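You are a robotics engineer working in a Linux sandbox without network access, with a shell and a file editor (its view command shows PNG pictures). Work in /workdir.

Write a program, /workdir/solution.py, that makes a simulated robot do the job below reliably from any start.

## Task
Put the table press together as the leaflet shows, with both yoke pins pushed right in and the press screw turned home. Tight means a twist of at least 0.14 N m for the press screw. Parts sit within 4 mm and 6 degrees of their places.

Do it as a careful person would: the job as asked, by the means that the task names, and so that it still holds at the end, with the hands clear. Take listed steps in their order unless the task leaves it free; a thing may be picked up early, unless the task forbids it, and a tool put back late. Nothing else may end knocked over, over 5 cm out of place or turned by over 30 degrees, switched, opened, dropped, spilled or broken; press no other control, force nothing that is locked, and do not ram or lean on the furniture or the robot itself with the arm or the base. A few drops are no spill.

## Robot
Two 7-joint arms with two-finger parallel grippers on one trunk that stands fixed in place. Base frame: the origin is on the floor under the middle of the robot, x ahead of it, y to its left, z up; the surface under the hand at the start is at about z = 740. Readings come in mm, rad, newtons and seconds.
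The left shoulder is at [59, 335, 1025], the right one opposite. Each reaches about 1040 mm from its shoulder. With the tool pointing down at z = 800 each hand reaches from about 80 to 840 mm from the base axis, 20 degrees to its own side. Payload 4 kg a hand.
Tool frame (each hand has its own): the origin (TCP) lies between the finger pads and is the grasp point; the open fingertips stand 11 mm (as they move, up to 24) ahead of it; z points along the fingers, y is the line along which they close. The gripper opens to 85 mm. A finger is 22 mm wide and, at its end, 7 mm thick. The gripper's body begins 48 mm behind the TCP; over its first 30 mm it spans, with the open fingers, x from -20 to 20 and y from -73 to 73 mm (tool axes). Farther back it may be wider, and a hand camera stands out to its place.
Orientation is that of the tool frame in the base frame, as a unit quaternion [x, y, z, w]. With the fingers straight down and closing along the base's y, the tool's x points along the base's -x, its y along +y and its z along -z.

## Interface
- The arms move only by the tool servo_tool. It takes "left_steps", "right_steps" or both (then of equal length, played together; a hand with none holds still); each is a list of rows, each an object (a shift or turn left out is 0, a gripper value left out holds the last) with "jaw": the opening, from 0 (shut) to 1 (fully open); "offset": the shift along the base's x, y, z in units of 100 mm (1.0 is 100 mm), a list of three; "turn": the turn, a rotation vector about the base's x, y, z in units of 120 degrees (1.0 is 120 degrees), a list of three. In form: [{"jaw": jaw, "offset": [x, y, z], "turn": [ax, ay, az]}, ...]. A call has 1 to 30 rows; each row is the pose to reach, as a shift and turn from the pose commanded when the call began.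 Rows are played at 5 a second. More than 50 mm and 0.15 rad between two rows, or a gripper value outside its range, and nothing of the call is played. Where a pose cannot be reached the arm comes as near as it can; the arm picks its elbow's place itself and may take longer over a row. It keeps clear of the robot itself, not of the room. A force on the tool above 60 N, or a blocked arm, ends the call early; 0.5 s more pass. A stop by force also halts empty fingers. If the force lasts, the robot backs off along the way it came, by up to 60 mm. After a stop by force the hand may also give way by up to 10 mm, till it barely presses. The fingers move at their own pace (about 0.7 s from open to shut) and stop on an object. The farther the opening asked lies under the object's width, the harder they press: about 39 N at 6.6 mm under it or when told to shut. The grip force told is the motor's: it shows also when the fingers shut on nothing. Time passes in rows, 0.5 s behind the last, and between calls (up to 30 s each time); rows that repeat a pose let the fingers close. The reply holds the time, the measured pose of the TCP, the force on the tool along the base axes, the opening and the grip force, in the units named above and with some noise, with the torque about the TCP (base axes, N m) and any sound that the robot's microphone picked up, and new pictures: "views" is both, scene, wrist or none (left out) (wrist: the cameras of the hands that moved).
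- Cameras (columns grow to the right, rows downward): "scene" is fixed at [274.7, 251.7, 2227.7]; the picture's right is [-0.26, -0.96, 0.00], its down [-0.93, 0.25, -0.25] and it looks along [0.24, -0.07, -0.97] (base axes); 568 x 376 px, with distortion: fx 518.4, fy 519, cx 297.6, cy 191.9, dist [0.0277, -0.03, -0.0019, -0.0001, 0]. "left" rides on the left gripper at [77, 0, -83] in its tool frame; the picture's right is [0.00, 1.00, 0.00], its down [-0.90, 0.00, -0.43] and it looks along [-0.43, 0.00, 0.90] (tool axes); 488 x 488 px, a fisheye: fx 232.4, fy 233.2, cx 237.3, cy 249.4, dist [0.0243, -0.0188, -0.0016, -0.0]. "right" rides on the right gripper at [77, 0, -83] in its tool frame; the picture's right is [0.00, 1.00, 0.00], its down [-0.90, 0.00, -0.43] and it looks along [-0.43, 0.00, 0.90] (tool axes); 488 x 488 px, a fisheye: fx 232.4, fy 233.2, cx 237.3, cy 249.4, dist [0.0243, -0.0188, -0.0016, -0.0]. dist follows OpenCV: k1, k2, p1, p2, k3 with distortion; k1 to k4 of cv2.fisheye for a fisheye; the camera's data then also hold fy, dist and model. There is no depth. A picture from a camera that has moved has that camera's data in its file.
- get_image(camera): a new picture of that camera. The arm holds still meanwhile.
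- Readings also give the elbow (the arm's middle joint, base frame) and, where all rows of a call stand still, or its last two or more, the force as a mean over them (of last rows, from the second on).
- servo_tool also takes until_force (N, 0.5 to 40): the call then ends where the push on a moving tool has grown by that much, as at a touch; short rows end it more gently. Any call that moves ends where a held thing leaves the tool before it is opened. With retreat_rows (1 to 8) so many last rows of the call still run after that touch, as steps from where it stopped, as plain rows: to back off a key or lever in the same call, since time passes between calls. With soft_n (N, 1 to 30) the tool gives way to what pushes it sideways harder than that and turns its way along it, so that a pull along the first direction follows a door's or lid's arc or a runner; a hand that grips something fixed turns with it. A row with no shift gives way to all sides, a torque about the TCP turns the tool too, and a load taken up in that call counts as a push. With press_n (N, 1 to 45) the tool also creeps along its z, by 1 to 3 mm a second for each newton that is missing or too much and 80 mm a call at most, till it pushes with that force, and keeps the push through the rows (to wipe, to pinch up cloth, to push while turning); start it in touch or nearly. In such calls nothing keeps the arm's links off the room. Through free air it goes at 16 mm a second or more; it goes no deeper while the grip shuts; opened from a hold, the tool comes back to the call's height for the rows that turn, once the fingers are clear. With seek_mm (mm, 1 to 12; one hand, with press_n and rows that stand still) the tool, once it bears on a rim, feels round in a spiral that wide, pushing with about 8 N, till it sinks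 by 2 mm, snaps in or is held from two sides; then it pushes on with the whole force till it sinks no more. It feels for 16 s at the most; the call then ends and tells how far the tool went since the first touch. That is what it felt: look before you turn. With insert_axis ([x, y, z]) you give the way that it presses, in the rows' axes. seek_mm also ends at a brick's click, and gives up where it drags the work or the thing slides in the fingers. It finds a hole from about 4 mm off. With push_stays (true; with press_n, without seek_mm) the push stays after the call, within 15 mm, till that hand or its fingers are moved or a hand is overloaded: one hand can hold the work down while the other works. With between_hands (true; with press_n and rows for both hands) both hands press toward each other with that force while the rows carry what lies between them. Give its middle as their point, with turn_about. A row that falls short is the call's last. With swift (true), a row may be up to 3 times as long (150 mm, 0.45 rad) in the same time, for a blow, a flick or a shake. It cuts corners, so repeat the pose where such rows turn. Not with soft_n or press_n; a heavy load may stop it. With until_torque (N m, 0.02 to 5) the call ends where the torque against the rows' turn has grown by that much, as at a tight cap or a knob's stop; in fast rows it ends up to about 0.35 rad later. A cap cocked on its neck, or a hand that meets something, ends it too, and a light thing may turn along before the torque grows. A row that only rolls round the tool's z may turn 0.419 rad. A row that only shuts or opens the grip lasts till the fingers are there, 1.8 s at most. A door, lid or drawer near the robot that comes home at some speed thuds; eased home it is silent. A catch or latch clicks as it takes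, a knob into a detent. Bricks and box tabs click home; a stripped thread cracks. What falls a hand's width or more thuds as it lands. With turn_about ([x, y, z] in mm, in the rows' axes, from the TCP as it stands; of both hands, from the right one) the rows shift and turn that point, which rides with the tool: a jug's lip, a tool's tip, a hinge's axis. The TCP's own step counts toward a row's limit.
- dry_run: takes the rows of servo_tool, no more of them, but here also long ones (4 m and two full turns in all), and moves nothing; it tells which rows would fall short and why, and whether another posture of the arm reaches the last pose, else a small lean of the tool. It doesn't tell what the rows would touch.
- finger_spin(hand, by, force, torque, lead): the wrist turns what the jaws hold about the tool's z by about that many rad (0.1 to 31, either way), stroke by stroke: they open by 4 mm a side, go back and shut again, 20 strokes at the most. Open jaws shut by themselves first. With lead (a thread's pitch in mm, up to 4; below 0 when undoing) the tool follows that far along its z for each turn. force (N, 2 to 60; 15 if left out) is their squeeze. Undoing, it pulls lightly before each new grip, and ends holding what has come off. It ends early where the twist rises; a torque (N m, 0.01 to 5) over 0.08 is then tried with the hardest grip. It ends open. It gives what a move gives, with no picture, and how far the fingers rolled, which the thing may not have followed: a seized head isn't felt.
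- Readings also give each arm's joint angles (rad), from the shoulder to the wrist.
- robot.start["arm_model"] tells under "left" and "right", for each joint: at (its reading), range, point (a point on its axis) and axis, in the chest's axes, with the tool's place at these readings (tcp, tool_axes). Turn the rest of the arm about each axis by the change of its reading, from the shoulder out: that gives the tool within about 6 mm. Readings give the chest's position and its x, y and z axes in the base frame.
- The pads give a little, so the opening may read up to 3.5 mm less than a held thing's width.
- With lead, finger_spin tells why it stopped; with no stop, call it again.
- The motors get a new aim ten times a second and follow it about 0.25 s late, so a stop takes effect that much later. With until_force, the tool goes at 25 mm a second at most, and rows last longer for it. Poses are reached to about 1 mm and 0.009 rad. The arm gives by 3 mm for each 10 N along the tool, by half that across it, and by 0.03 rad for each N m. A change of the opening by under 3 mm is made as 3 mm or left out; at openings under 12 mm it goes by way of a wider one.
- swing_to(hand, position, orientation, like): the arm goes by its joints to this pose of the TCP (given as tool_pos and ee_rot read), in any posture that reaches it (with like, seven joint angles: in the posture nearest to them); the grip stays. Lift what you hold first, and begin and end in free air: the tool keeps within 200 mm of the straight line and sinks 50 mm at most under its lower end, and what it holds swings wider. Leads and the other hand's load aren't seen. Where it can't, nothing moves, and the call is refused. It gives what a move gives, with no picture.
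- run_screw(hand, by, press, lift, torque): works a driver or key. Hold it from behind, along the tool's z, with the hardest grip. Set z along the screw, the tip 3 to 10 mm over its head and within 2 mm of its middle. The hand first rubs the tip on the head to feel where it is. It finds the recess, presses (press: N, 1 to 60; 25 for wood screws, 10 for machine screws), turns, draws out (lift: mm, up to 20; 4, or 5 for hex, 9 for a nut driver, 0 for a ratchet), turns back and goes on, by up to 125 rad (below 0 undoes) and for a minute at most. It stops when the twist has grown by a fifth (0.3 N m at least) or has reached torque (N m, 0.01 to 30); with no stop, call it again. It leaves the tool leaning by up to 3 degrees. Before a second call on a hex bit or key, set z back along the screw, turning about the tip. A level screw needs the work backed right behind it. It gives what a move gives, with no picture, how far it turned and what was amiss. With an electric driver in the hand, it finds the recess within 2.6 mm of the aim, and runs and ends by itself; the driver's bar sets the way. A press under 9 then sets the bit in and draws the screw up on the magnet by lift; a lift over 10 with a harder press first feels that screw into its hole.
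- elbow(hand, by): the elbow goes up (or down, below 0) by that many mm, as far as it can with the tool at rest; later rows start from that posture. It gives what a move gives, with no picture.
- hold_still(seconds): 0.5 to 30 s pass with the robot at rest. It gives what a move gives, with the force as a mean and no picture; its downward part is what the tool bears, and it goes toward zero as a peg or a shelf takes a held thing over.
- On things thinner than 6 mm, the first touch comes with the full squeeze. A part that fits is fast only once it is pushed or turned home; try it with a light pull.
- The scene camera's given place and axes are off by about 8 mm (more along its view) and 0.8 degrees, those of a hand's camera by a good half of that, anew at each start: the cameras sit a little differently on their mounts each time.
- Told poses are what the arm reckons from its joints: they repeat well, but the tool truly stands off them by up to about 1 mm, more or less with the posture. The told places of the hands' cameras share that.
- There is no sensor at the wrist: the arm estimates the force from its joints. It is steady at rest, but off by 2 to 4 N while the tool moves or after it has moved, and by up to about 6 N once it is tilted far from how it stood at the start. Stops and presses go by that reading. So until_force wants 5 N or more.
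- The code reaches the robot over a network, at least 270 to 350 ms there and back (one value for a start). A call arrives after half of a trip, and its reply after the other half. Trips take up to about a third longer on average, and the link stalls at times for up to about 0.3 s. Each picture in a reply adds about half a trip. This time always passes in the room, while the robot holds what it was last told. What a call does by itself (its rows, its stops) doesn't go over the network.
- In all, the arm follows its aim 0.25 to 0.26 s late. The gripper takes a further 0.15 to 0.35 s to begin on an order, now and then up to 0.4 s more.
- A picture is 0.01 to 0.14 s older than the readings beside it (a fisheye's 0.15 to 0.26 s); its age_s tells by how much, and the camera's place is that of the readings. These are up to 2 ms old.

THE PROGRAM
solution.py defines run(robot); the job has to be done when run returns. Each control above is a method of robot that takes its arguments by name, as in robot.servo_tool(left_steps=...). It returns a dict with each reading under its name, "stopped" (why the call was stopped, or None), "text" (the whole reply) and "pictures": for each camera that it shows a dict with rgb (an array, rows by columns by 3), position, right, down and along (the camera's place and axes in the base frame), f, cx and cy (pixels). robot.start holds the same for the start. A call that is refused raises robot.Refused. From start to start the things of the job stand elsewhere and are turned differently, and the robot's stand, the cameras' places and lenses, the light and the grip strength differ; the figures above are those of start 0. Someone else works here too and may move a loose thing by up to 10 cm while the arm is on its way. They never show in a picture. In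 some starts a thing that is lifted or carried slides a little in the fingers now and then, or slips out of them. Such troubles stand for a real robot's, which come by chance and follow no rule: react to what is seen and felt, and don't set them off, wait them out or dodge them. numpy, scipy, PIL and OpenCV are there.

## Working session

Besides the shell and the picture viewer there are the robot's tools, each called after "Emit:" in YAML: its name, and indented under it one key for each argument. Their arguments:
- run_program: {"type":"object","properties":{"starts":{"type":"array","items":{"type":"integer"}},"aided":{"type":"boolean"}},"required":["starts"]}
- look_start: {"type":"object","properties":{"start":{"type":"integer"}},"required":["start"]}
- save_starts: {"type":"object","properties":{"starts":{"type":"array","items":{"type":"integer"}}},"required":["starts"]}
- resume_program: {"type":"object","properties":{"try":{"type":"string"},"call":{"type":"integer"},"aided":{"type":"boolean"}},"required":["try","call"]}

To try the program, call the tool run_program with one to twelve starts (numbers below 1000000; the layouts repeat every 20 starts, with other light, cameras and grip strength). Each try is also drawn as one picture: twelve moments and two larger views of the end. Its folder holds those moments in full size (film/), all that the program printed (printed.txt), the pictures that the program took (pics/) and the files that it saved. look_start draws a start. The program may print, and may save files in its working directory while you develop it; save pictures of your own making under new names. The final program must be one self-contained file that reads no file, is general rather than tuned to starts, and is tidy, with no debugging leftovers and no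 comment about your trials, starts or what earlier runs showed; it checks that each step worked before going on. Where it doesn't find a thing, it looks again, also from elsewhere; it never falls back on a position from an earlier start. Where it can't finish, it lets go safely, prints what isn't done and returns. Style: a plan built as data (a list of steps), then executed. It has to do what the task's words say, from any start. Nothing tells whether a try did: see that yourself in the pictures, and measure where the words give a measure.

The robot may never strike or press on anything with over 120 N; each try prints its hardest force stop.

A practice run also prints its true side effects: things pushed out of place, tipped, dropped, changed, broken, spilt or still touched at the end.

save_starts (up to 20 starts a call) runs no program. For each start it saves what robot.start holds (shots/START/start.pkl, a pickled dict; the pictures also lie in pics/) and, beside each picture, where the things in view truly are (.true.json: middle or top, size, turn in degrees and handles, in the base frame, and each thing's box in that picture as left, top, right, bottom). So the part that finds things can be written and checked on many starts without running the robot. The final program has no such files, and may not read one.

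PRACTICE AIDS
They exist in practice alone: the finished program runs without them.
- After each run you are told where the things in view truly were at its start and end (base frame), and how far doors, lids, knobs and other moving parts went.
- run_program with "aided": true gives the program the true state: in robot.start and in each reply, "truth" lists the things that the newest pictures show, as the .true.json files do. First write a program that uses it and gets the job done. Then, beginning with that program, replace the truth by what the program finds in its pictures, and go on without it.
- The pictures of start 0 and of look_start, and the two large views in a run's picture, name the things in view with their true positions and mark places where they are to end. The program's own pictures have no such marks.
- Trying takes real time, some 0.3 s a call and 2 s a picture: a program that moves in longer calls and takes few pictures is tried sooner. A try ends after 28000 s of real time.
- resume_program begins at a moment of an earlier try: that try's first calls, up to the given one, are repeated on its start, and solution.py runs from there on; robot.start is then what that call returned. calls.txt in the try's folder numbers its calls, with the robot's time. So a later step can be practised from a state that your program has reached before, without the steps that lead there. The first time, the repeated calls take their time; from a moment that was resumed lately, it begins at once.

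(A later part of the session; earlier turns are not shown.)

Emit:
run_program:
  starts: [47,49,50,60,63,44,46,48,51,53,55,58]

```text
start 47: the program ran to its end; ended at 1032 s after 442 calls; force stops 0; side effects: none; picture: runs/020_start47/film.png
truly, at the start (base frame, mm): oak stave middle [506.0, 386.0, 796.0], turned -94.0 degrees; oak stave middle [548.0, 383.0, 796.0], turned -94.0 degrees; oak stave middle [589.0, 381.0, 796.0], turned -94.0 degrees; oak stave middle [631.0, 378.0, 796.0], turned -94.0 degrees; oak stave middle [673.0, 375.0, 796.0], turned -94.0 degrees; oak stave middle [715.0, 372.0, 796.0], turned -94.0 degrees; oak stave middle [469.0, -51.0, 796.0], turned -91.0 degrees; oak stave middle [511.0, -52.0, 796.0], turned -91.0 degrees; oak stave middle [553.0, -53.0, 796.0], turned -91.0 degrees; oak stave middle [595.0, -54.0, 796.0], turned -91.0 degrees; oak stave middle [637.0, -55.0, 796.0], turned -91.0 degrees; oak stave middle [679.0, -56.0, 796.0], turned -91.0 degrees; yoke pin middle [535.0, -148.0, 758.0], turned -117.0 degrees; yoke pin middle [515.0, -187.0, 758.0], turned -117.0 degrees; top hoop middle [573.0, 554.0, 749.0], turned 122.0 degrees; pressing plate middle [762.0, 563.0, 787.0], turned -104.0 degrees
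truly, at the end (base frame, mm): oak stave middle [526.0, 170.0, 835.0], turned -90.0 degrees; oak stave middle [646.0, 138.0, 835.0], turned 60.0 degrees; oak stave middle [622.0, 226.0, 835.0], turned -30.0 degrees; oak stave middle [590.0, 234.0, 835.0], turned 0.0 degrees; oak stave middle [654.0, 170.0, 835.0], turned 90.0 degrees; oak stave middle [590.0, 106.0, 835.0], turned 0.0 degrees; oak stave middle [558.0, 225.0, 835.0], turned -150.0 degrees; oak stave middle [560.0, -52.0, 777.0], turned -26.0 degrees; oak stave middle [622.0, 115.0, 835.0], turned 30.0 degrees; oak stave middle [535.0, 202.0, 835.0], turned -120.0 degrees; oak stave middle [535.0, 138.0, 835.0], turned 120.0 degrees; oak stave middle [558.0, 115.0, 835.0], turned 150.0 degrees; yoke pin middle [535.0, -148.0, 758.0], turned -117.0 degrees; yoke pin middle [515.0, -187.0, 758.0], turned -117.0 degrees; top hoop middle [573.0, 554.0, 749.0], turned 122.0 degrees; pressing plate middle [762.0, 563.0, 787.0], turned -104.0 degrees
stand stave 8 in a slot: the stave slipped out of the left hand
stand stave 12 in a slot: no stave is to be seen
stand stave 12 in a slot: no stave is to be seen
stand stave 12 in a slot: no stave is to be seen
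stand stave 12 in a slot: no stave is to be seen
stand stave 12 in a slot: no stave is to be seen
not done: stand stave 12 in a slot; put the hoop over the staves; put the pressing plate inside; stand the yoke in its sockets; push pin 1 right in; push pin 2 right in; put the press screw into the nut; turn the press screw home

start 49: the program ran to its end; ended at 661 s after 355 calls; force stops 0; side effects: none; picture: runs/020_start49/film.png
truly, at the start (base frame, mm): oak stave middle [372.0, 270.0, 796.0], turned -77.0 degrees; oak stave middle [413.0, 279.0, 796.0], turned -77.0 degrees; oak stave middle [454.0, 288.0, 796.0], turned -77.0 degrees; oak stave middle [495.0, 297.0, 796.0], turned -77.0 degrees; oak stave middle [536.0, 306.0, 796.0], turned -77.0 degrees; oak stave middle [577.0, 315.0, 796.0], turned -77.0 degrees; oak stave middle [350.0, -126.0, 796.0], turned -88.0 degrees; oak stave middle [392.0, -125.0, 796.0], turned -88.0 degrees; oak stave middle [434.0, -123.0, 796.0], turned -88.0 degrees; oak stave middle [476.0, -121.0, 796.0], turned -88.0 degrees; oak stave middle [518.0, -120.0, 796.0], turned -88.0 degrees; oak stave middle [560.0, -118.0, 796.0], turned -88.0 degrees; yoke pin middle [366.0, -228.0, 758.0], turned -115.0 degrees; yoke pin middle [348.0, -268.0, 758.0], turned -115.0 degrees; top hoop middle [386.0, 538.0, 749.0], turned 33.0 degrees; pressing plate middle [643.0, 460.0, 787.0], turned 47.0 degrees
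truly, at the end (base frame, mm): oak stave middle [371.0, 270.0, 796.0], turned -77.0 degrees; oak stave middle [412.0, 279.0, 796.0], turned -77.0 degrees; oak stave middle [453.0, 288.0, 796.0], turned -77.0 degrees; oak stave middle [495.0, 38.0, 835.0], turned -120.0 degrees; oak stave middle [530.0, 262.0, 765.0], turned 0.0 degrees; oak stave middle [440.0, 6.0, 835.0], turned 0.0 degrees; oak stave middle [350.0, -126.0, 796.0], turned -88.0 degrees; oak stave middle [392.0, -125.0, 796.0], turned -88.0 degrees; oak stave middle [434.0, -123.0, 796.0], turned -88.0 degrees; oak stave middle [476.0, -121.0, 796.0], turned -88.0 degrees; oak stave middle [518.0, -120.0, 796.0], turned -88.0 degrees; oak stave middle [560.0, -118.0, 796.0], turned -88.0 degrees; yoke pin middle [366.0, -228.0, 758.0], turned -115.0 degrees; yoke pin middle [348.0, -268.0, 758.0], turned -115.0 degrees; top hoop middle [386.0, 538.0, 749.0], turned 33.0 degrees; pressing plate middle [643.0, 460.0, 787.0], turned 47.0 degrees
stand stave 2 in a slot: the stave does not go into its place
stand stave 3 in a slot: the stave is not where it was
stand stave 3 in a slot: the stave is not where it was
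stand stave 3 in a slot: the stave is not where it was
stand stave 3 in a slot: the stave is not where it was
stand stave 3 in a slot: the stave is not where it was
not done: stand stave 3 in a slot; stand stave 4 in a slot; stand stave 5 in a slot; stand stave 6 in a slot; stand stave 7 in a slot; stand stave 8 in a slot; stand stave 9 in a slot; stand stave 10 in a slot; stand stave 11 in a slot; stand stave 12 in a slot; put the hoop over the staves; put the pressing plate inside; stand the yoke in its sockets; push pin 1 right in; push pin 2 right in; put the press screw into the nut; turn the press screw home

start 50: the program ran to its end; ended at 1004 s after 436 calls; force stops 0; side effects: none; picture: runs/020_start50/film.png
truly, at the start (base frame, mm): oak stave middle [439.0, 388.0, 796.0], turned -119.0 degrees; oak stave middle [476.0, 367.0, 796.0], turned -119.0 degrees; oak stave middle [513.0, 347.0, 796.0], turned -119.0 degrees; oak stave middle [549.0, 327.0, 796.0], turned -119.0 degrees; oak stave middle [586.0, 306.0, 796.0], turned -119.0 degrees; oak stave middle [623.0, 286.0, 796.0], turned -119.0 degrees; oak stave middle [409.0, -96.0, 796.0], turned -87.0 degrees; oak stave middle [451.0, -94.0, 796.0], turned -87.0 degrees; oak stave middle [493.0, -92.0, 796.0], turned -87.0 degrees; oak stave middle [535.0, -89.0, 796.0], turned -87.0 degrees; oak stave middle [577.0, -87.0, 796.0], turned -87.0 degrees; oak stave middle [619.0, -85.0, 796.0], turned -87.0 degrees; yoke pin middle [340.0, -170.0, 758.0], turned -81.0 degrees; yoke pin middle [347.0, -213.0, 758.0], turned -81.0 degrees; top hoop middle [418.0, 545.0, 749.0], turned 19.0 degrees; pressing plate middle [611.0, 540.0, 787.0], turned -171.0 degrees
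truly, at the end (base frame, mm): oak stave middle [376.0, 120.0, 835.0], turned -90.0 degrees; oak stave middle [385.0, 88.0, 835.0], turned -60.0 degrees; oak stave middle [472.0, 64.0, 835.0], turned -150.0 degrees; oak stave middle [472.0, 176.0, 835.0], turned -30.0 degrees; oak stave middle [504.0, 120.0, 835.0], turned -91.0 degrees; oak stave middle [440.0, 56.0, 835.0], turned 0.0 degrees; oak stave middle [408.0, 65.0, 835.0], turned 150.0 degrees; oak stave middle [408.0, 176.0, 835.0], turned -150.0 degrees; oak stave middle [495.0, 152.0, 835.0], turned -60.0 degrees; oak stave middle [440.0, 184.0, 835.0], turned 180.0 degrees; oak stave middle [384.0, 152.0, 835.0], turned 60.0 degrees; oak stave middle [495.0, 88.0, 835.0], turned 60.0 degrees; yoke pin middle [340.0, -170.0, 758.0], turned -81.0 degrees; yoke pin middle [347.0, -213.0, 758.0], turned -81.0 degrees; top hoop middle [424.0, 362.0, 762.0], turned 50.0 degrees; pressing plate middle [611.0, 540.0, 787.0], turned -171.0 degrees
put the hoop over the staves: the hoop slipped out of the left hand
put the hoop over the staves: no hoop is to be seen
put the hoop over the staves: no hoop is to be seen
put the hoop over the staves: no hoop is to be seen
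put the hoop over the staves: no hoop is to be seen
not done: put the hoop over the staves; put the pressing plate inside; stand the yoke in its sockets; push pin 1 right in; push pin 2 right in; put the press screw into the nut; turn the press screw home

start 60: the program ran to its end; ended at 1119 s after 522 calls; force stops 0; side effects: none; picture: runs/020_start60/film.png
truly, at the start (base frame, mm): oak stave middle [552.0, 328.0, 796.0], turned -82.0 degrees; oak stave middle [593.0, 334.0, 796.0], turned -82.0 degrees; oak stave middle [635.0, 340.0, 796.0], turned -82.0 degrees; oak stave middle [677.0, 345.0, 796.0], turned -82.0 degrees; oak stave middle [718.0, 351.0, 796.0], turned -82.0 degrees; oak stave middle [760.0, 357.0, 796.0], turned -82.0 degrees; oak stave middle [462.0, -99.0, 796.0], turned -94.0 degrees; oak stave middle [504.0, -102.0, 796.0], turned -94.0 degrees; oak stave middle [546.0, -105.0, 796.0], turned -94.0 degrees; oak stave middle [587.0, -107.0, 796.0], turned -94.0 degrees; oak stave middle [629.0, -110.0, 796.0], turned -94.0 degrees; oak stave middle [671.0, -113.0, 796.0], turned -94.0 degrees; yoke pin middle [556.0, -182.0, 758.0], turned -95.0 degrees; yoke pin middle [551.0, -226.0, 758.0], turned -95.0 degrees; top hoop middle [532.0, 543.0, 749.0], turned 179.0 degrees; pressing plate middle [740.0, 600.0, 787.0], turned 110.0 degrees
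truly, at the end (base frame, mm): oak stave middle [645.0, 152.0, 835.0], turned -60.0 degrees; oak stave middle [654.0, 120.0, 835.0], turned 90.0 degrees; oak stave middle [645.0, 88.0, 835.0], turned 60.0 degrees; oak stave middle [526.0, 120.0, 835.0], turned -90.0 degrees; oak stave middle [590.0, 56.0, 835.0], turned -180.0 degrees; oak stave middle [558.0, 65.0, 835.0], turned -30.0 degrees; oak stave middle [534.0, 88.0, 835.0], turned -60.0 degrees; yoke pin middle [573.0, 4.0, 786.0], turned -89.0 degrees; yoke pin middle [573.0, 236.0, 786.0], turned -90.0 degrees; top hoop middle [590.0, 120.0, 879.0], turned 179.0 degrees; pressing plate middle [589.0, 121.0, 854.0], turned -101.0 degrees; press yoke middle [590.0, 120.0, 859.0], turned 90.0 degrees; press screw middle [590.0, 120.0, 944.0], turned -168.0 degrees; yoke stand middle [601.0, -349.0, 755.0], turned 16.0 degrees
turn the press screw home: row 1 steps farther than a row can; nothing moved
turn the press screw home: row 1 steps farther than a row can; nothing moved
turn the press screw home: row 1 steps farther than a row can; nothing moved
not done: turn the press screw home

start 63: the program ran to its end; ended at 759 s after 340 calls; force stops 0; side effects: none; picture: runs/020_start63/film.png
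truly, at the start (base frame, mm): oak stave middle [540.0, 389.0, 796.0], turned -99.0 degrees; oak stave middle [582.0, 382.0, 796.0], turned -99.0 degrees; oak stave middle [623.0, 376.0, 796.0], turned -99.0 degrees; oak stave middle [665.0, 369.0, 796.0], turned -99.0 degrees; oak stave middle [706.0, 362.0, 796.0], turned -99.0 degrees; oak stave middle [748.0, 356.0, 796.0], turned -99.0 degrees; oak stave middle [479.0, 0.0, 796.0], turned -101.0 degrees; oak stave middle [520.0, -8.0, 796.0], turned -101.0 degrees; oak stave middle [561.0, -16.0, 796.0], turned -101.0 degrees; oak stave middle [603.0, -24.0, 796.0], turned -101.0 degrees; oak stave middle [644.0, -32.0, 796.0], turned -101.0 degrees; oak stave middle [685.0, -40.0, 796.0], turned -101.0 degrees; yoke pin middle [540.0, -126.0, 758.0], turned -87.0 degrees; yoke pin middle [542.0, -170.0, 758.0], turned -87.0 degrees; top hoop middle [562.0, 551.0, 749.0], turned -60.0 degrees; pressing plate middle [762.0, 649.0, 787.0], turned 22.0 degrees
truly, at the end (base frame, mm): oak stave middle [622.0, 115.0, 835.0], turned 30.0 degrees; oak stave middle [534.0, 138.0, 835.0], turned -60.0 degrees; oak stave middle [654.0, 170.0, 835.0], turned 90.0 degrees; oak stave middle [558.0, 225.0, 835.0], turned -150.0 degrees; oak stave middle [645.0, 138.0, 835.0], turned 60.0 degrees; oak stave middle [590.0, 106.0, 835.0], turned 1.0 degrees; oak stave middle [590.0, 233.0, 835.0], turned 0.0 degrees; oak stave middle [534.0, 202.0, 835.0], turned -120.0 degrees; oak stave middle [645.0, 202.0, 835.0], turned -60.0 degrees; oak stave middle [557.0, 114.0, 835.0], turned -30.0 degrees; oak stave middle [526.0, 170.0, 835.0], turned -91.0 degrees; yoke pin middle [573.0, 54.0, 786.0], turned -89.0 degrees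; yoke pin middle [542.0, -170.0, 758.0], turned -87.0 degrees; top hoop middle [589.0, 168.0, 879.0], turned 61.0 degrees; pressing plate middle [589.0, 169.0, 854.0], turned -24.0 degrees; press yoke middle [590.0, 170.0, 858.0], turned 90.0 degrees
put the hoop over the staves: the fingers missed the hoop: they stand 0.0 mm apart
push pin 2 right in: no hand can bring the pin to its place
push pin 2 right in: no hand can bring the pin to its place
push pin 2 right in: no hand can bring the pin to its place
push pin 2 right in: no hand can bring the pin to its place
push pin 2 right in: no hand can bring the pin to its place
not done: push pin 2 right in; put the press screw into the nut; turn the press screw home

start 44: the program ran to its end; ended at 969 s after 500 calls; force stops 0; side effects: none; picture: runs/020_start44/film.png
truly, at the start (base frame, mm): oak stave middle [437.0, 416.0, 796.0], turned -94.0 degrees; oak stave middle [479.0, 413.0, 796.0], turned -94.0 degrees; oak stave middle [521.0, 410.0, 796.0], turned -94.0 degrees; oak stave middle [563.0, 407.0, 796.0], turned -94.0 degrees; oak stave middle [605.0, 404.0, 796.0], turned -94.0 degrees; oak stave middle [646.0, 401.0, 796.0], turned -94.0 degrees; oak stave middle [380.0, -11.0, 796.0], turned -80.0 degrees; oak stave middle [422.0, -4.0, 796.0], turned -80.0 degrees; oak stave middle [463.0, 4.0, 796.0], turned -80.0 degrees; oak stave middle [504.0, 11.0, 796.0], turned -80.0 degrees; oak stave middle [546.0, 18.0, 796.0], turned -80.0 degrees; oak stave middle [587.0, 26.0, 796.0], turned -80.0 degrees; yoke pin middle [459.0, -87.0, 758.0], turned -82.0 degrees; yoke pin middle [465.0, -131.0, 758.0], turned -82.0 degrees; top hoop middle [408.0, 617.0, 749.0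], turned -153.0 degrees; pressing plate middle [608.0, 540.0, 787.0], turned -109.0 degrees
truly, at the end (base frame, mm): oak stave middle [522.0, 164.0, 835.0], turned 30.0 degrees; oak stave middle [490.0, 284.0, 835.0], turned 0.0 degrees; oak stave middle [426.0, 220.0, 835.0], turned -90.0 degrees; oak stave middle [435.0, 252.0, 835.0], turned -120.0 degrees; oak stave middle [554.0, 220.0, 835.0], turned 90.0 degrees; oak stave middle [490.0, 156.0, 835.0], turned 0.0 degrees; oak stave middle [458.0, 165.0, 835.0], turned -30.0 degrees; oak stave middle [435.0, 188.0, 835.0], turned -60.0 degrees; oak stave middle [458.0, 276.0, 835.0], turned -150.0 degrees; oak stave middle [545.0, 252.0, 835.0], turned -59.0 degrees; yoke pin middle [473.0, 104.0, 786.0], turned -90.0 degrees; yoke pin middle [404.0, 78.0, 748.0], turned -99.0 degrees; top hoop middle [490.0, 220.0, 879.0], turned 148.0 degrees; pressing plate middle [490.0, 220.0, 854.0], turned -109.0 degrees; press yoke middle [490.0, 220.0, 858.0], turned 90.0 degrees; press screw middle [724.0, -26.0, 753.0], turned 111.0 degrees
push pin 1 right in: the pin slipped out of the left hand
push pin 2 right in: no hand can bring the pin to its place
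push pin 2 right in: no hand can bring the pin to its place
push pin 2 right in: no hand can bring the pin to its place
push pin 2 right in: no hand can bring the pin to its place
push pin 2 right in: no hand can bring the pin to its place
not done: push pin 2 right in; put the press screw into the nut; turn the press screw home

start 46: the program ran to its end; ended at 890 s after 416 calls; force stops 0; side effects: none; picture: runs/020_start46/film.png
truly, at the start (base frame, mm): oak stave middle [413.0, 464.0, 796.0], turned -100.0 degrees; oak stave middle [455.0, 457.0, 796.0], turned -100.0 degrees; oak stave middle [496.0, 450.0, 796.0], turned -100.0 degrees; oak stave middle [538.0, 442.0, 796.0], turned -100.0 degrees; oak stave middle [579.0, 435.0, 796.0], turned -100.0 degrees; oak stave middle [620.0, 427.0, 796.0], turned -100.0 degrees; oak stave middle [423.0, 3.0, 796.0], turned -87.0 degrees; oak stave middle [465.0, 5.0, 796.0], turned -87.0 degrees; oak stave middle [507.0, 7.0, 796.0], turned -87.0 degrees; oak stave middle [549.0, 9.0, 796.0], turned -87.0 degrees; oak stave middle [591.0, 11.0, 796.0], turned -87.0 degrees; oak stave middle [633.0, 14.0, 796.0], turned -87.0 degrees; yoke pin middle [467.0, -92.0, 758.0], turned -110.0 degrees; yoke pin middle [451.0, -133.0, 758.0], turned -110.0 degrees; top hoop middle [440.0, 671.0, 749.0], turned 130.0 degrees; pressing plate middle [662.0, 258.0, 787.0], turned 76.0 degrees
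truly, at the end (base frame, mm): oak stave middle [490.0, 156.0, 835.0], turned 0.0 degrees; oak stave middle [426.0, 220.0, 835.0], turned -90.0 degrees; oak stave middle [554.0, 220.0, 835.0], turned 90.0 degrees; oak stave middle [458.0, 276.0, 835.0], turned -150.0 degrees; oak stave middle [546.0, 188.0, 835.0], turned -120.0 degrees; oak stave middle [522.0, 165.0, 835.0], turned 30.0 degrees; oak stave middle [458.0, 165.0, 835.0], turned -31.0 degrees; oak stave middle [434.0, 188.0, 835.0], turned -60.0 degrees; oak stave middle [435.0, 252.0, 835.0], turned -120.0 degrees; yoke pin middle [473.0, 104.0, 786.0], turned -89.0 degrees; yoke pin middle [473.0, 336.0, 786.0], turned -90.0 degrees; top hoop middle [491.0, 220.0, 879.0], turned -51.0 degrees; pressing plate middle [487.0, 221.0, 854.0], turned -14.0 degrees; press yoke middle [490.0, 220.0, 859.0], turned 90.0 degrees; press screw middle [395.0, 361.0, 753.0], turned 82.0 degrees; slotted block middle [517.0, 446.0, 752.0], turned -100.0 degrees
turn the press screw home: the fingers find no hold on the screw
turn the press screw home: the fingers find no hold on the screw
turn the press screw home: the fingers find no hold on the screw
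not done: turn the press screw home

start 48: the program ran to its end; ended at 1602 s after 844 calls; force stops 0; side effects: none; picture: runs/020_start48/film.png
truly, at the start (base frame, mm): oak stave middle [422.0, 277.0, 796.0], turned -91.0 degrees; oak stave middle [464.0, 276.0, 796.0], turned -91.0 degrees; oak stave middle [506.0, 276.0, 796.0], turned -91.0 degrees; oak stave middle [548.0, 275.0, 796.0], turned -91.0 degrees; oak stave middle [590.0, 275.0, 796.0], turned -91.0 degrees; oak stave middle [632.0, 274.0, 796.0], turned -91.0 degrees; oak stave middle [452.0, -170.0, 796.0], turned -92.0 degrees; oak stave middle [494.0, -172.0, 796.0], turned -92.0 degrees; oak stave middle [536.0, -173.0, 796.0], turned -92.0 degrees; oak stave middle [578.0, -175.0, 796.0], turned -92.0 degrees; oak stave middle [620.0, -177.0, 796.0], turned -92.0 degrees; oak stave middle [662.0, -178.0, 796.0], turned -92.0 degrees; yoke pin middle [463.0, -259.0, 758.0], turned -112.0 degrees; yoke pin middle [447.0, -300.0, 758.0], turned -112.0 degrees; top hoop middle [442.0, 446.0, 749.0], turned 101.0 degrees; pressing plate middle [651.0, 477.0, 787.0], turned 55.0 degrees
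truly, at the end (base frame, mm): oak stave middle [595.0, 52.0, 835.0], turned -61.0 degrees; oak stave middle [595.0, -12.0, 835.0], turned 59.0 degrees; oak stave middle [513.0, -104.0, 775.0], turned -4.0 degrees; oak stave middle [485.0, 52.0, 835.0], turned 60.0 degrees; oak stave middle [476.0, 20.0, 835.0], turned 90.0 degrees; oak stave middle [572.0, -35.0, 835.0], turned 30.0 degrees; oak stave middle [432.0, -86.0, 745.0], turned -161.0 degrees; oak stave middle [604.0, 20.0, 835.0], turned 90.0 degrees; yoke pin middle [522.0, 137.0, 786.0], turned -91.0 degrees; yoke pin middle [494.0, -137.0, 757.0], turned 71.0 degrees; top hoop middle [541.0, 19.0, 879.0], turned 39.0 degrees; pressing plate middle [540.0, 20.0, 854.0], turned -37.0 degrees; press yoke middle [540.0, 21.0, 859.0], turned 90.0 degrees; press screw middle [540.0, 21.0, 945.0], turned 10.0 degrees; yoke stand middle [617.0, -398.0, 755.0], turned 3.0 degrees
turn the press screw home: row 1 steps farther than a row can; nothing moved
turn the press screw home: row 1 steps farther than a row can; nothing moved
turn the press screw home: row 1 steps farther than a row can; nothing moved
not done: turn the press screw home

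start 51: the program ran to its end; ended at 1055 s after 518 calls; force stops 0; side effects: none; picture: runs/020_start51/film.png
truly, at the start (base frame, mm): oak stave middle [392.0, 361.0, 796.0], turned -88.0 degrees; oak stave middle [434.0, 362.0, 796.0], turned -88.0 degrees; oak stave middle [476.0, 364.0, 796.0], turned -88.0 degrees; oak stave middle [518.0, 365.0, 796.0], turned -88.0 degrees; oak stave middle [560.0, 367.0, 796.0], turned -88.0 degrees; oak stave middle [602.0, 368.0, 796.0], turned -88.0 degrees; oak stave middle [375.0, -33.0, 796.0], turned -89.0 degrees; oak stave middle [417.0, -32.0, 796.0], turned -89.0 degrees; oak stave middle [459.0, -31.0, 796.0], turned -89.0 degrees; oak stave middle [501.0, -30.0, 796.0], turned -89.0 degrees; oak stave middle [543.0, -29.0, 796.0], turned -89.0 degrees; oak stave middle [585.0, -28.0, 796.0], turned -89.0 degrees; yoke pin middle [478.0, -118.0, 758.0], turned -103.0 degrees; yoke pin middle [468.0, -161.0, 758.0], turned -103.0 degrees; top hoop middle [435.0, 551.0, 749.0], turned -72.0 degrees; pressing plate middle [621.0, 537.0, 787.0], turned 158.0 degrees
truly, at the end (base frame, mm): oak stave middle [392.0, 361.0, 796.0], turned -88.0 degrees; oak stave middle [545.0, 202.0, 835.0], turned -60.0 degrees; oak stave middle [522.0, 226.0, 835.0], turned -30.0 degrees; oak stave middle [554.0, 170.0, 835.0], turned -90.0 degrees; oak stave middle [522.0, 115.0, 835.0], turned 30.0 degrees; oak stave middle [490.0, 234.0, 835.0], turned 0.0 degrees; oak stave middle [434.0, 202.0, 835.0], turned -120.0 degrees; oak stave middle [435.0, 138.0, 835.0], turned -60.0 degrees; oak stave middle [426.0, 170.0, 835.0], turned -90.0 degrees; oak stave middle [458.0, 226.0, 835.0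], turned -150.0 degrees; oak stave middle [490.0, 106.0, 835.0], turned -1.0 degrees; oak stave middle [545.0, 138.0, 835.0], turned 60.0 degrees; yoke pin middle [478.0, -118.0, 758.0], turned -103.0 degrees; yoke pin middle [468.0, -161.0, 758.0], turned -103.0 degrees; top hoop middle [435.0, 551.0, 749.0], turned -72.0 degrees; pressing plate middle [621.0, 537.0, 787.0], turned 158.0 degrees
stand stave 10 in a slot: the stave is not where it was
stand stave 12 in a slot: the stave is not where it was
stand stave 12 in a slot: the stave is not where it was
stand stave 12 in a slot: the fingers missed the stave: they stand 25.8 mm apart
stand stave 12 in a slot: the stave is not where it was
stand stave 12 in a slot: the stave is not where it was
not done: stand stave 12 in a slot; put the hoop over the staves; put the pressing plate inside; stand the yoke in its sockets; push pin 1 right in; push pin 2 right in; put the press screw into the nut; turn the press screw home

start 53: the program ran to its end; ended at 661 s after 289 calls; force stops 0; side effects: none; picture: runs/020_start53/film.png
truly, at the start (base frame, mm): oak stave middle [351.0, 382.0, 796.0], turned -94.0 degrees; oak stave middle [392.0, 379.0, 796.0], turned -94.0 degrees; oak stave middle [434.0, 376.0, 796.0], turned -94.0 degrees; oak stave middle [476.0, 373.0, 796.0], turned -94.0 degrees; oak stave middle [518.0, 369.0, 796.0], turned -94.0 degrees; oak stave middle [560.0, 366.0, 796.0], turned -94.0 degrees; oak stave middle [264.0, -16.0, 796.0], turned -90.0 degrees; oak stave middle [306.0, -16.0, 796.0], turned -90.0 degrees; oak stave middle [348.0, -16.0, 796.0], turned -90.0 degrees; oak stave middle [390.0, -17.0, 796.0], turned -90.0 degrees; oak stave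 middle [432.0, -17.0, 796.0], turned -90.0 degrees; oak stave middle [474.0, -18.0, 796.0], turned -90.0 degrees; yoke pin middle [337.0, -84.0, 758.0], turned -85.0 degrees; yoke pin middle [340.0, -128.0, 758.0], turned -85.0 degrees; top hoop middle [314.0, 600.0, 749.0], turned 1.0 degrees; pressing plate middle [476.0, 512.0, 787.0], turned 8.0 degrees
truly, at the end (base frame, mm): oak stave middle [351.0, 382.0, 796.0], turned -94.0 degrees; oak stave middle [454.0, 170.0, 835.0], turned 90.0 degrees; oak stave middle [445.0, 202.0, 835.0], turned -60.0 degrees; oak stave middle [390.0, 234.0, 835.0], turned 0.0 degrees; oak stave middle [358.0, 225.0, 835.0], turned -150.0 degrees; oak stave middle [422.0, 226.0, 835.0], turned -30.0 degrees; yoke pin middle [337.0, -84.0, 758.0], turned -85.0 degrees; yoke pin middle [340.0, -128.0, 758.0], turned -85.0 degrees; top hoop middle [314.0, 600.0, 749.0], turned 1.0 degrees; pressing plate middle [476.0, 512.0, 787.0], turned 8.0 degrees; press yoke middle [380.0, -251.0, 833.0], turned 0.0 degrees; press screw middle [622.0, -29.0, 753.0], turned 114.0 degrees; leaflet middle [711.0, 411.0, 873.0], turned -93.0 degrees; slotted block middle [455.0, 374.0, 752.0], turned -94.0 degrees
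stand stave 10 in a slot: the stave is not where it was
stand stave 12 in a slot: the stave is not where it was
stand stave 12 in a slot: the stave is not where it was
stand stave 12 in a slot: the stave is not where it was
stand stave 12 in a slot: the fingers missed the stave: they stand 0.0 mm apart
stand stave 12 in a slot: the stave is not where it was
not done: stand stave 12 in a slot; put the hoop over the staves; put the pressing plate inside; stand the yoke in its sockets; push pin 1 right in; push pin 2 right in; put the press screw into the nut; turn the press screw home

start 55: the program ran to its end; ended at 1187 s after 514 calls; force stops 0; side effects: none; picture: runs/020_start55/film.png
truly, at the start (base frame, mm): oak stave middle [422.0, 358.0, 796.0], turned -80.0 degrees; oak stave middle [464.0, 365.0, 796.0], turned -80.0 degrees; oak stave middle [505.0, 372.0, 796.0], turned -80.0 degrees; oak stave middle [546.0, 379.0, 796.0], turned -80.0 degrees; oak stave middle [588.0, 386.0, 796.0], turned -80.0 degrees; oak stave middle [629.0, 393.0, 796.0], turned -80.0 degrees; oak stave middle [419.0, -67.0, 796.0], turned -92.0 degrees; oak stave middle [461.0, -69.0, 796.0], turned -92.0 degrees; oak stave middle [503.0, -70.0, 796.0], turned -92.0 degrees; oak stave middle [545.0, -72.0, 796.0], turned -92.0 degrees; oak stave middle [587.0, -73.0, 796.0], turned -92.0 degrees; oak stave middle [629.0, -75.0, 796.0], turned -92.0 degrees; yoke pin middle [500.0, -178.0, 758.0], turned -59.0 degrees; yoke pin middle [523.0, -215.0, 758.0], turned -59.0 degrees; top hoop middle [639.0, 581.0, 749.0], turned -35.0 degrees; pressing plate middle [715.0, 115.0, 787.0], turned 157.0 degrees
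truly, at the end (base frame, mm): oak stave middle [485.0, 152.0, 835.0], turned -120.0 degrees; oak stave middle [595.0, 152.0, 835.0], turned -60.0 degrees; oak stave middle [604.0, 120.0, 835.0], turned 90.0 degrees; oak stave middle [572.0, 65.0, 835.0], turned -150.0 degrees; oak stave middle [540.0, 55.0, 835.0], turned -180.0 degrees; oak stave middle [476.0, 120.0, 835.0], turned -89.0 degrees; oak stave middle [595.0, 88.0, 835.0], turned 60.0 degrees; yoke pin middle [523.0, 236.0, 786.0], turned -90.0 degrees; yoke pin middle [523.0, 4.0, 786.0], turned -88.0 degrees; top hoop middle [540.0, 119.0, 879.0], turned 24.0 degrees; pressing plate middle [540.0, 118.0, 854.0], turned 70.0 degrees; press yoke middle [540.0, 120.0, 858.0], turned 90.0 degrees; press screw middle [540.0, 120.0, 942.0], turned 163.0 degrees; slotted block middle [525.0, 376.0, 752.0], turned -80.0 degrees
stand stave 10 in a slot: the stave is not where it was
stand stave 12 in a slot: the stave is not where it was
the press is assembled

start 58: the program ran to its end; ended at 1067 s after 490 calls; force stops 0; side effects: none; picture: runs/020_start58/film.png
truly, at the start (base frame, mm): oak stave middle [345.0, 395.0, 796.0], turned -99.0 degrees; oak stave middle [386.0, 389.0, 796.0], turned -99.0 degrees; oak stave middle [428.0, 382.0, 796.0], turned -99.0 degrees; oak stave middle [469.0, 376.0, 796.0], turned -99.0 degrees; oak stave middle [511.0, 369.0, 796.0], turned -99.0 degrees; oak stave middle [552.0, 362.0, 796.0], turned -99.0 degrees; oak stave middle [329.0, -65.0, 796.0], turned -91.0 degrees; oak stave middle [371.0, -66.0, 796.0], turned -91.0 degrees; oak stave middle [413.0, -67.0, 796.0], turned -91.0 degrees; oak stave middle [455.0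, -68.0, 796.0], turned -91.0 degrees; oak stave middle [497.0, -69.0, 796.0], turned -91.0 degrees; oak stave middle [539.0, -70.0, 796.0], turned -91.0 degrees; yoke pin middle [415.0, -203.0, 758.0], turned -113.0 degrees; yoke pin middle [398.0, -243.0, 758.0], turned -113.0 degrees; top hoop middle [462.0, 568.0, 749.0], turned -25.0 degrees; pressing plate middle [577.0, 159.0, 787.0], turned 79.0 degrees
truly, at the end (base frame, mm): oak stave middle [495.0, 88.0, 835.0], turned 61.0 degrees; oak stave middle [385.0, 88.0, 835.0], turned -60.0 degrees; oak stave middle [472.0, 176.0, 835.0], turned -30.0 degrees; oak stave middle [472.0, 65.0, 835.0], turned 30.0 degrees; oak stave middle [408.0, 65.0, 835.0], turned -30.0 degrees; oak stave middle [440.0, 56.0, 835.0], turned 0.0 degrees; oak stave middle [440.0, 184.0, 835.0], turned 0.0 degrees; oak stave middle [495.0, 152.0, 835.0], turned -60.0 degrees; oak stave middle [384.0, 152.0, 835.0], turned -120.0 degrees; oak stave middle [504.0, 120.0, 835.0], turned -91.0 degrees; oak stave middle [408.0, 176.0, 835.0], turned -150.0 degrees; oak stave middle [376.0, 120.0, 835.0], turned -91.0 degrees; yoke pin middle [423.0, 236.0, 786.0], turned -90.0 degrees; top hoop middle [441.0, 120.0, 879.0], turned -23.0 degrees; pressing plate middle [441.0, 121.0, 854.0], turned -12.0 degrees; press yoke middle [440.0, 121.0, 859.0], turned 90.0 degrees
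put the press screw into the nut: the press screw is not where it was
the press is assembled
```

```bash
cd /workdir && wc -l src/* dev/* && ls runs | tail -30
```

```text
   119 src/10_geometry.py
    65 src/20_chain.py
    82 src/25_solids.py
   350 src/30_vision.py
   233 src/40_hand.py
    89 src/50_base.py
   344 src/60_parts.py
   148 src/70_bench.py
   298 src/80_fit.py
    72 src/85_screw.py
    81 src/90_plan.py
     5 dev/build.sh
  1953 dev/core.py
    72 dev/devtools.py
     8 dev/ed.py
     6 dev/embed.py
    48 dev/explib.py
    76 dev/fit0.py
    43 dev/fit1.py
    59 dev/geo.py
    16 dev/kin.py
     9 dev/ld.py
    54 dev/m_hoop.py
    68 dev/m_pin.py
    73 dev/m_screw.py
    18 dev/m_self.py
   100 dev/m_stave.py
    21 dev/m_survey.py
    85 dev/m_yoke.py
    12 dev/mont.py
     1 dev/mount17.pkl
     0 dev/mount2.pkl
    35 dev/off.py
    10 dev/sumr.py
   177 dev/t_core.py
    28 dev/t_plan.py
  4858 total
011_start23
011_start34
012_start21
012_start25
012_start34
013_start25
014_start25
015_start25
016_start25
017_start25
018_start40
018_start42
018_start43
018_start45
019_start47
019_start49
019_start50
019_start54
020_start44
020_start46
020_start47
020_start48
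020_start49
020_start50
020_start51
020_start53
020_start55
020_start58
020_start60
020_start63
```

```bash
cd /workdir && cat src/10_geometry.py src/20_chain.py src/25_solids.py
```

```text
"""Puts the table press together: staves, hoop, plate, yoke, pins and screw.

Lengths are in mm and angles in degrees unless a name says otherwise.
A pose is a 4 x 4 matrix in the robot's base frame.
"""
import functools
import itertools
from dataclasses import dataclass, field
from typing import Callable

import cv2
import numpy as np
from scipy.ndimage import map_coordinates
from scipy.optimize import least_squares, linear_sum_assignment
from scipy.spatial.transform import Rotation


class Failed(Exception):
    """A step did not work."""


class Slipped(Failed):
    """The part has left the fingers."""


# ---------------------------------------------------------------- geometry

X, Y, Z = np.eye(3)
HERE = np.eye(4)


def unit(v):
    v = np.asarray(v, float)
    return v / (np.linalg.norm(v, axis=-1, keepdims=True) + 1e-12)


def length(v):
    return float(np.linalg.norm(v))


def wrap(angle, period=360.0):
    return (angle + period / 2) % period - period / 2


def rotation(rotvec):
    return cv2.Rodrigues(np.asarray(rotvec, float))[0]


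def rotvec(matrix):
    return Rotation.from_matrix(matrix).as_rotvec()


def pose(position=(0, 0, 0), axes=None):
    result = np.eye(4)
    result[:3, 3] = position
    if axes is not None:
        result[:3, :3] = axes
    return result


def shift(x=0.0, y=0.0, z=0.0):
    return pose((x, y, z))


def turn(axis, angle):
    return pose(axes=rotation(np.radians(angle) * np.asarray(axis, float)))


def flat(x, y, z, yaw=0.0):
    """An upright pose."""
    return shift(x, y, z) @ turn(Z, yaw)


def frame(position, x_hint, z_axis):
    """The pose with this z axis, and with its x axis as near the hint as can be."""
    z_axis = unit(z_axis)
    y_axis = unit(np.cross(z_axis, x_hint))
    return pose(position, np.column_stack([np.cross(y_axis, z_axis), y_axis, z_axis]))


def inverse(p):
    return pose(-p[:3, 3] @ p[:3, :3], p[:3, :3].T)


def apply(p, points):
    return np.asarray(points, float) @ p[:3, :3].T + p[:3, 3]


def nudged(p, step):
    """The pose shifted by step[:3] and turned by step[3:], both in its own axes."""
    return p @ pose(step[:3], rotation(np.radians(step[3:])))


def gap(a, b):
    """Distance and angle between two poses."""
    return length(a[:3, 3] - b[:3, 3]), np.degrees(length(rotvec(a[:3, :3].T @ b[:3, :3])))


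def heading(v):
    return float(np.degrees(np.arctan2(v[1], v[0])))


def angle_between(a, b):
    return float(np.degrees(np.arccos(np.clip(unit(a) @ unit(b), -1, 1))))


FINGERS_DOWN = turn(Y, 180)


def tool_pose(position, yaw=0.0, lean=(0.0, 0.0)):
    """Fingers down, camera looking toward yaw, then the fingertips leant toward lean (x, y)."""
    return shift(*position) @ turn(np.array([lean[1], -lean[0], 0.0]), 1) @ turn(Z, yaw) @ FINGERS_DOWN


def yaw_and_lean(p):
    """The inverse of tool_pose."""
    lean = unit(p[:2, 2]) * angle_between(p[:3, 2], -Z)
    upright = turn(np.array([lean[1], -lean[0], 0.0]), -1) @ p
    return heading(-upright[:3, 0]), lean


# ---------------------------------------------------------------- the arms

WRIST_BEHIND_TCP = 309.5
EASY_REACH = (300.0, 712.0)


class Chain:
    """One arm's kinematics, to foresee which moves it can make."""

    def __init__(self, start, name):
        model = start["arm_model"][name]
        chest = pose(start["chest position"], np.array(start["chest axes"]).T)
        self.zero = np.array(model["at"])
        self.low, self.high = np.array(model["range"]).T
        self.points = apply(chest, model["point"])
        self.axes = unit(np.array(model["axis"]) @ chest[:3, :3].T)
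        self.tool = chest @ frame(model["tcp"], model["tool_axes"][0], model["tool_axes"][2])
        self.shoulder = np.array([*self.points[0][:2], self.points[1][2]])

    def forward(self, joints):
        """The tool's pose, and each joint's point and axis."""
        axes, origin = np.eye(3), np.zeros(3)
        points, directions = np.empty((7, 3)), np.empty((7, 3))
        for i in range(7):
            points[i] = axes @ self.points[i] + origin
            directions[i] = axes @ self.axes[i]
            axes = axes @ rotation(self.axes[i] * (joints[i] - self.zero[i]))
            origin = points[i] - axes @ self.points[i]
        return pose(origin, axes) @ self.tool, points, directions

    def follow(self, joints, poses):
        """The joint angles along a row of near poses; None if the arm cannot follow."""
        joints, track = np.array(joints, float), []
        for goal in poses:
            for _ in range(8):
                tool, points, axes = self.forward(joints)
                error = np.r_[(goal[:3, 3] - tool[:3, 3]) / 300, rotvec(goal[:3, :3] @ tool[:3, :3].T)]
                if length(error) < 0.004:
                    break
                jacobian = np.vstack([np.cross(axes, tool[:3, 3] - points).T / 300, axes.T])
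                joints = joints + jacobian.T @ np.linalg.solve(jacobian @ jacobian.T + 1e-3 * np.eye(6), error)
            else:
                return None
            track.append(joints)
        return np.array(track)

    def room(self, joints):
        """How far, in rad, the joints stay from their ends."""
        return float(np.minimum(joints - self.low, self.high - joints).min())

    def strain(self, tool):
        """By how many mm a pose lies outside the arm's easy reach."""
        wrist = tool[:3, 3] - WRIST_BEHIND_TCP * tool[:3, 2]
        distance = length(wrist - self.shoulder)
        return max(0.0, distance - EASY_REACH[1], EASY_REACH[0] - distance)

    def swivel(self, joints):
        """The elbow's angle from straight up, about the line from shoulder to wrist."""
        points = self.forward(joints)[1]
        line = unit(points[5] - self.shoulder)
        up = unit(Z - line * line[2])
        elbow = points[3] - self.shoulder
        return float(np.degrees(np.arctan2(np.cross(up, elbow) @ line, up @ elbow)))


# ---------------------------------------------------------------- keeping clear of things

TABLE = 740.0


@dataclass
class Solid:
    """A box, or a cylinder about its z axis."""
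    pose: np.ndarray
    half: tuple
    round: bool = False

    def distance(self, points):
        local = np.abs(apply(inverse(self.pose), points))
        beyond = local - self.half
        if self.round:
            beyond = np.column_stack([np.hypot(local[:, 0], local[:, 1]) - self.half[0], beyond[:, 2]])
        return np.linalg.norm(beyond.clip(0), axis=1) + np.minimum(beyond.max(1), 0)

    def bounds(self):
        reach = np.abs(self.pose[:3, :3]) @ self.half
        return np.array([self.pose[:3, 3] - reach, self.pose[:3, 3] + reach])

    def moved(self, p):
        return Solid(p @ self.pose, self.half, self.round)

    def points(self):
        """Points on its edges."""
        if self.round:
            ring = self.half[0] * np.array([(np.cos(a), np.sin(a)) for a in np.radians(np.arange(0, 360, 20))])
        else:
            corners = np.array([(1, 1), (1, -1), (-1, -1), (-1, 1), (1, 1)]) * self.half[:2]
            ring = np.vstack([np.linspace(a, b, int(length(b - a) / 15) + 1, endpoint=False)
                              for a, b in zip(corners, corners[1:])])
        heights = np.linspace(-self.half[2], self.half[2], int(self.half[2] / 8) + 2)
        return apply(self.pose, [(*xy, z) for xy in ring for z in heights])


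def box(part, half_x, half_y, low, high):
    return Solid(part @ shift(z=(low + high) / 2), (half_x, half_y, (high - low) / 2))


def cylinder(part, radius, low, high):
    return Solid(part @ shift(z=(low + high) / 2), (radius, radius, (high - low) / 2), True)


def fingertip(opening):
    """How far the fingertips stand ahead of the TCP."""
    return 24.5 - 57.0 * (1 - np.sqrt(1 - ((opening / 2 - 5) / 57.0) ** 2))


@functools.cache
def hand_points(opening):
    """Points on the outside of the gripper, its camera and the wrist, in the tool frame."""
    half, tip = opening / 2, fingertip(opening)
    profile = np.array([(19, 0, -48), (19, 14, -52), (19, half + 3, tip - 46), (11, half, tip - 38), (11, half, tip),
                        (11, half + 8, tip), (11, half + 8, tip - 34), (14, half + 14, tip - 42),
                        (14, half + 32, tip - 44), (14, 65 + opening / 8, -68 - 0.3 * opening), (19, 44, -100)])
    line = np.vstack([np.linspace(a, b, int(length(b - a) / 5) + 2) for a, b in zip(profile, profile[1:])])
    points = [line * (x, y, 1) for x in (-1, -0.5, 0, 0.5, 1) for y in (-1, 1)]
    points += [[(40 * np.cos(a), 40 * np.sin(a), z)] for a in np.arange(0, 6.28, 0.3) for z in range(-330, -100, 12)]
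    for low, high in (((62, -17, -122), (104, 17, -86)), ((38, -48, -173), (80, 48, -149)), ((-58, -17, -126), (-35, 17, -86))):
        points.append(list(itertools.product(*(np.linspace(a, b, int((b - a) / 10) + 2) for a, b in zip(low, high)))))
    return np.vstack(points)


def clearance(points, solids, enough=30.0):
    """The least distance of some points from these solids, as far as it is under enough."""
    least = enough
    if solids:
        lows, highs = np.array([solid.bounds for solid in solids]).transpose(1, 0, 2) + [[[-enough]], [[enough]]]
        points = points[points[:, 2] < highs[:, 2].max()]
        near = (highs > points.min(0, initial=np.inf)).all(1) & (lows < points.max(0, initial=-np.inf)).all(1)
        for k in np.flatnonzero(near):
            least = solids[k].distance(points[((points > lows[k]) & (points < highs[k])).all(1)]).min(initial=least)
    return float(least)


TABLE_TOP = box(flat(600, 100, TABLE), 2000, 2000, -200, 0)
```

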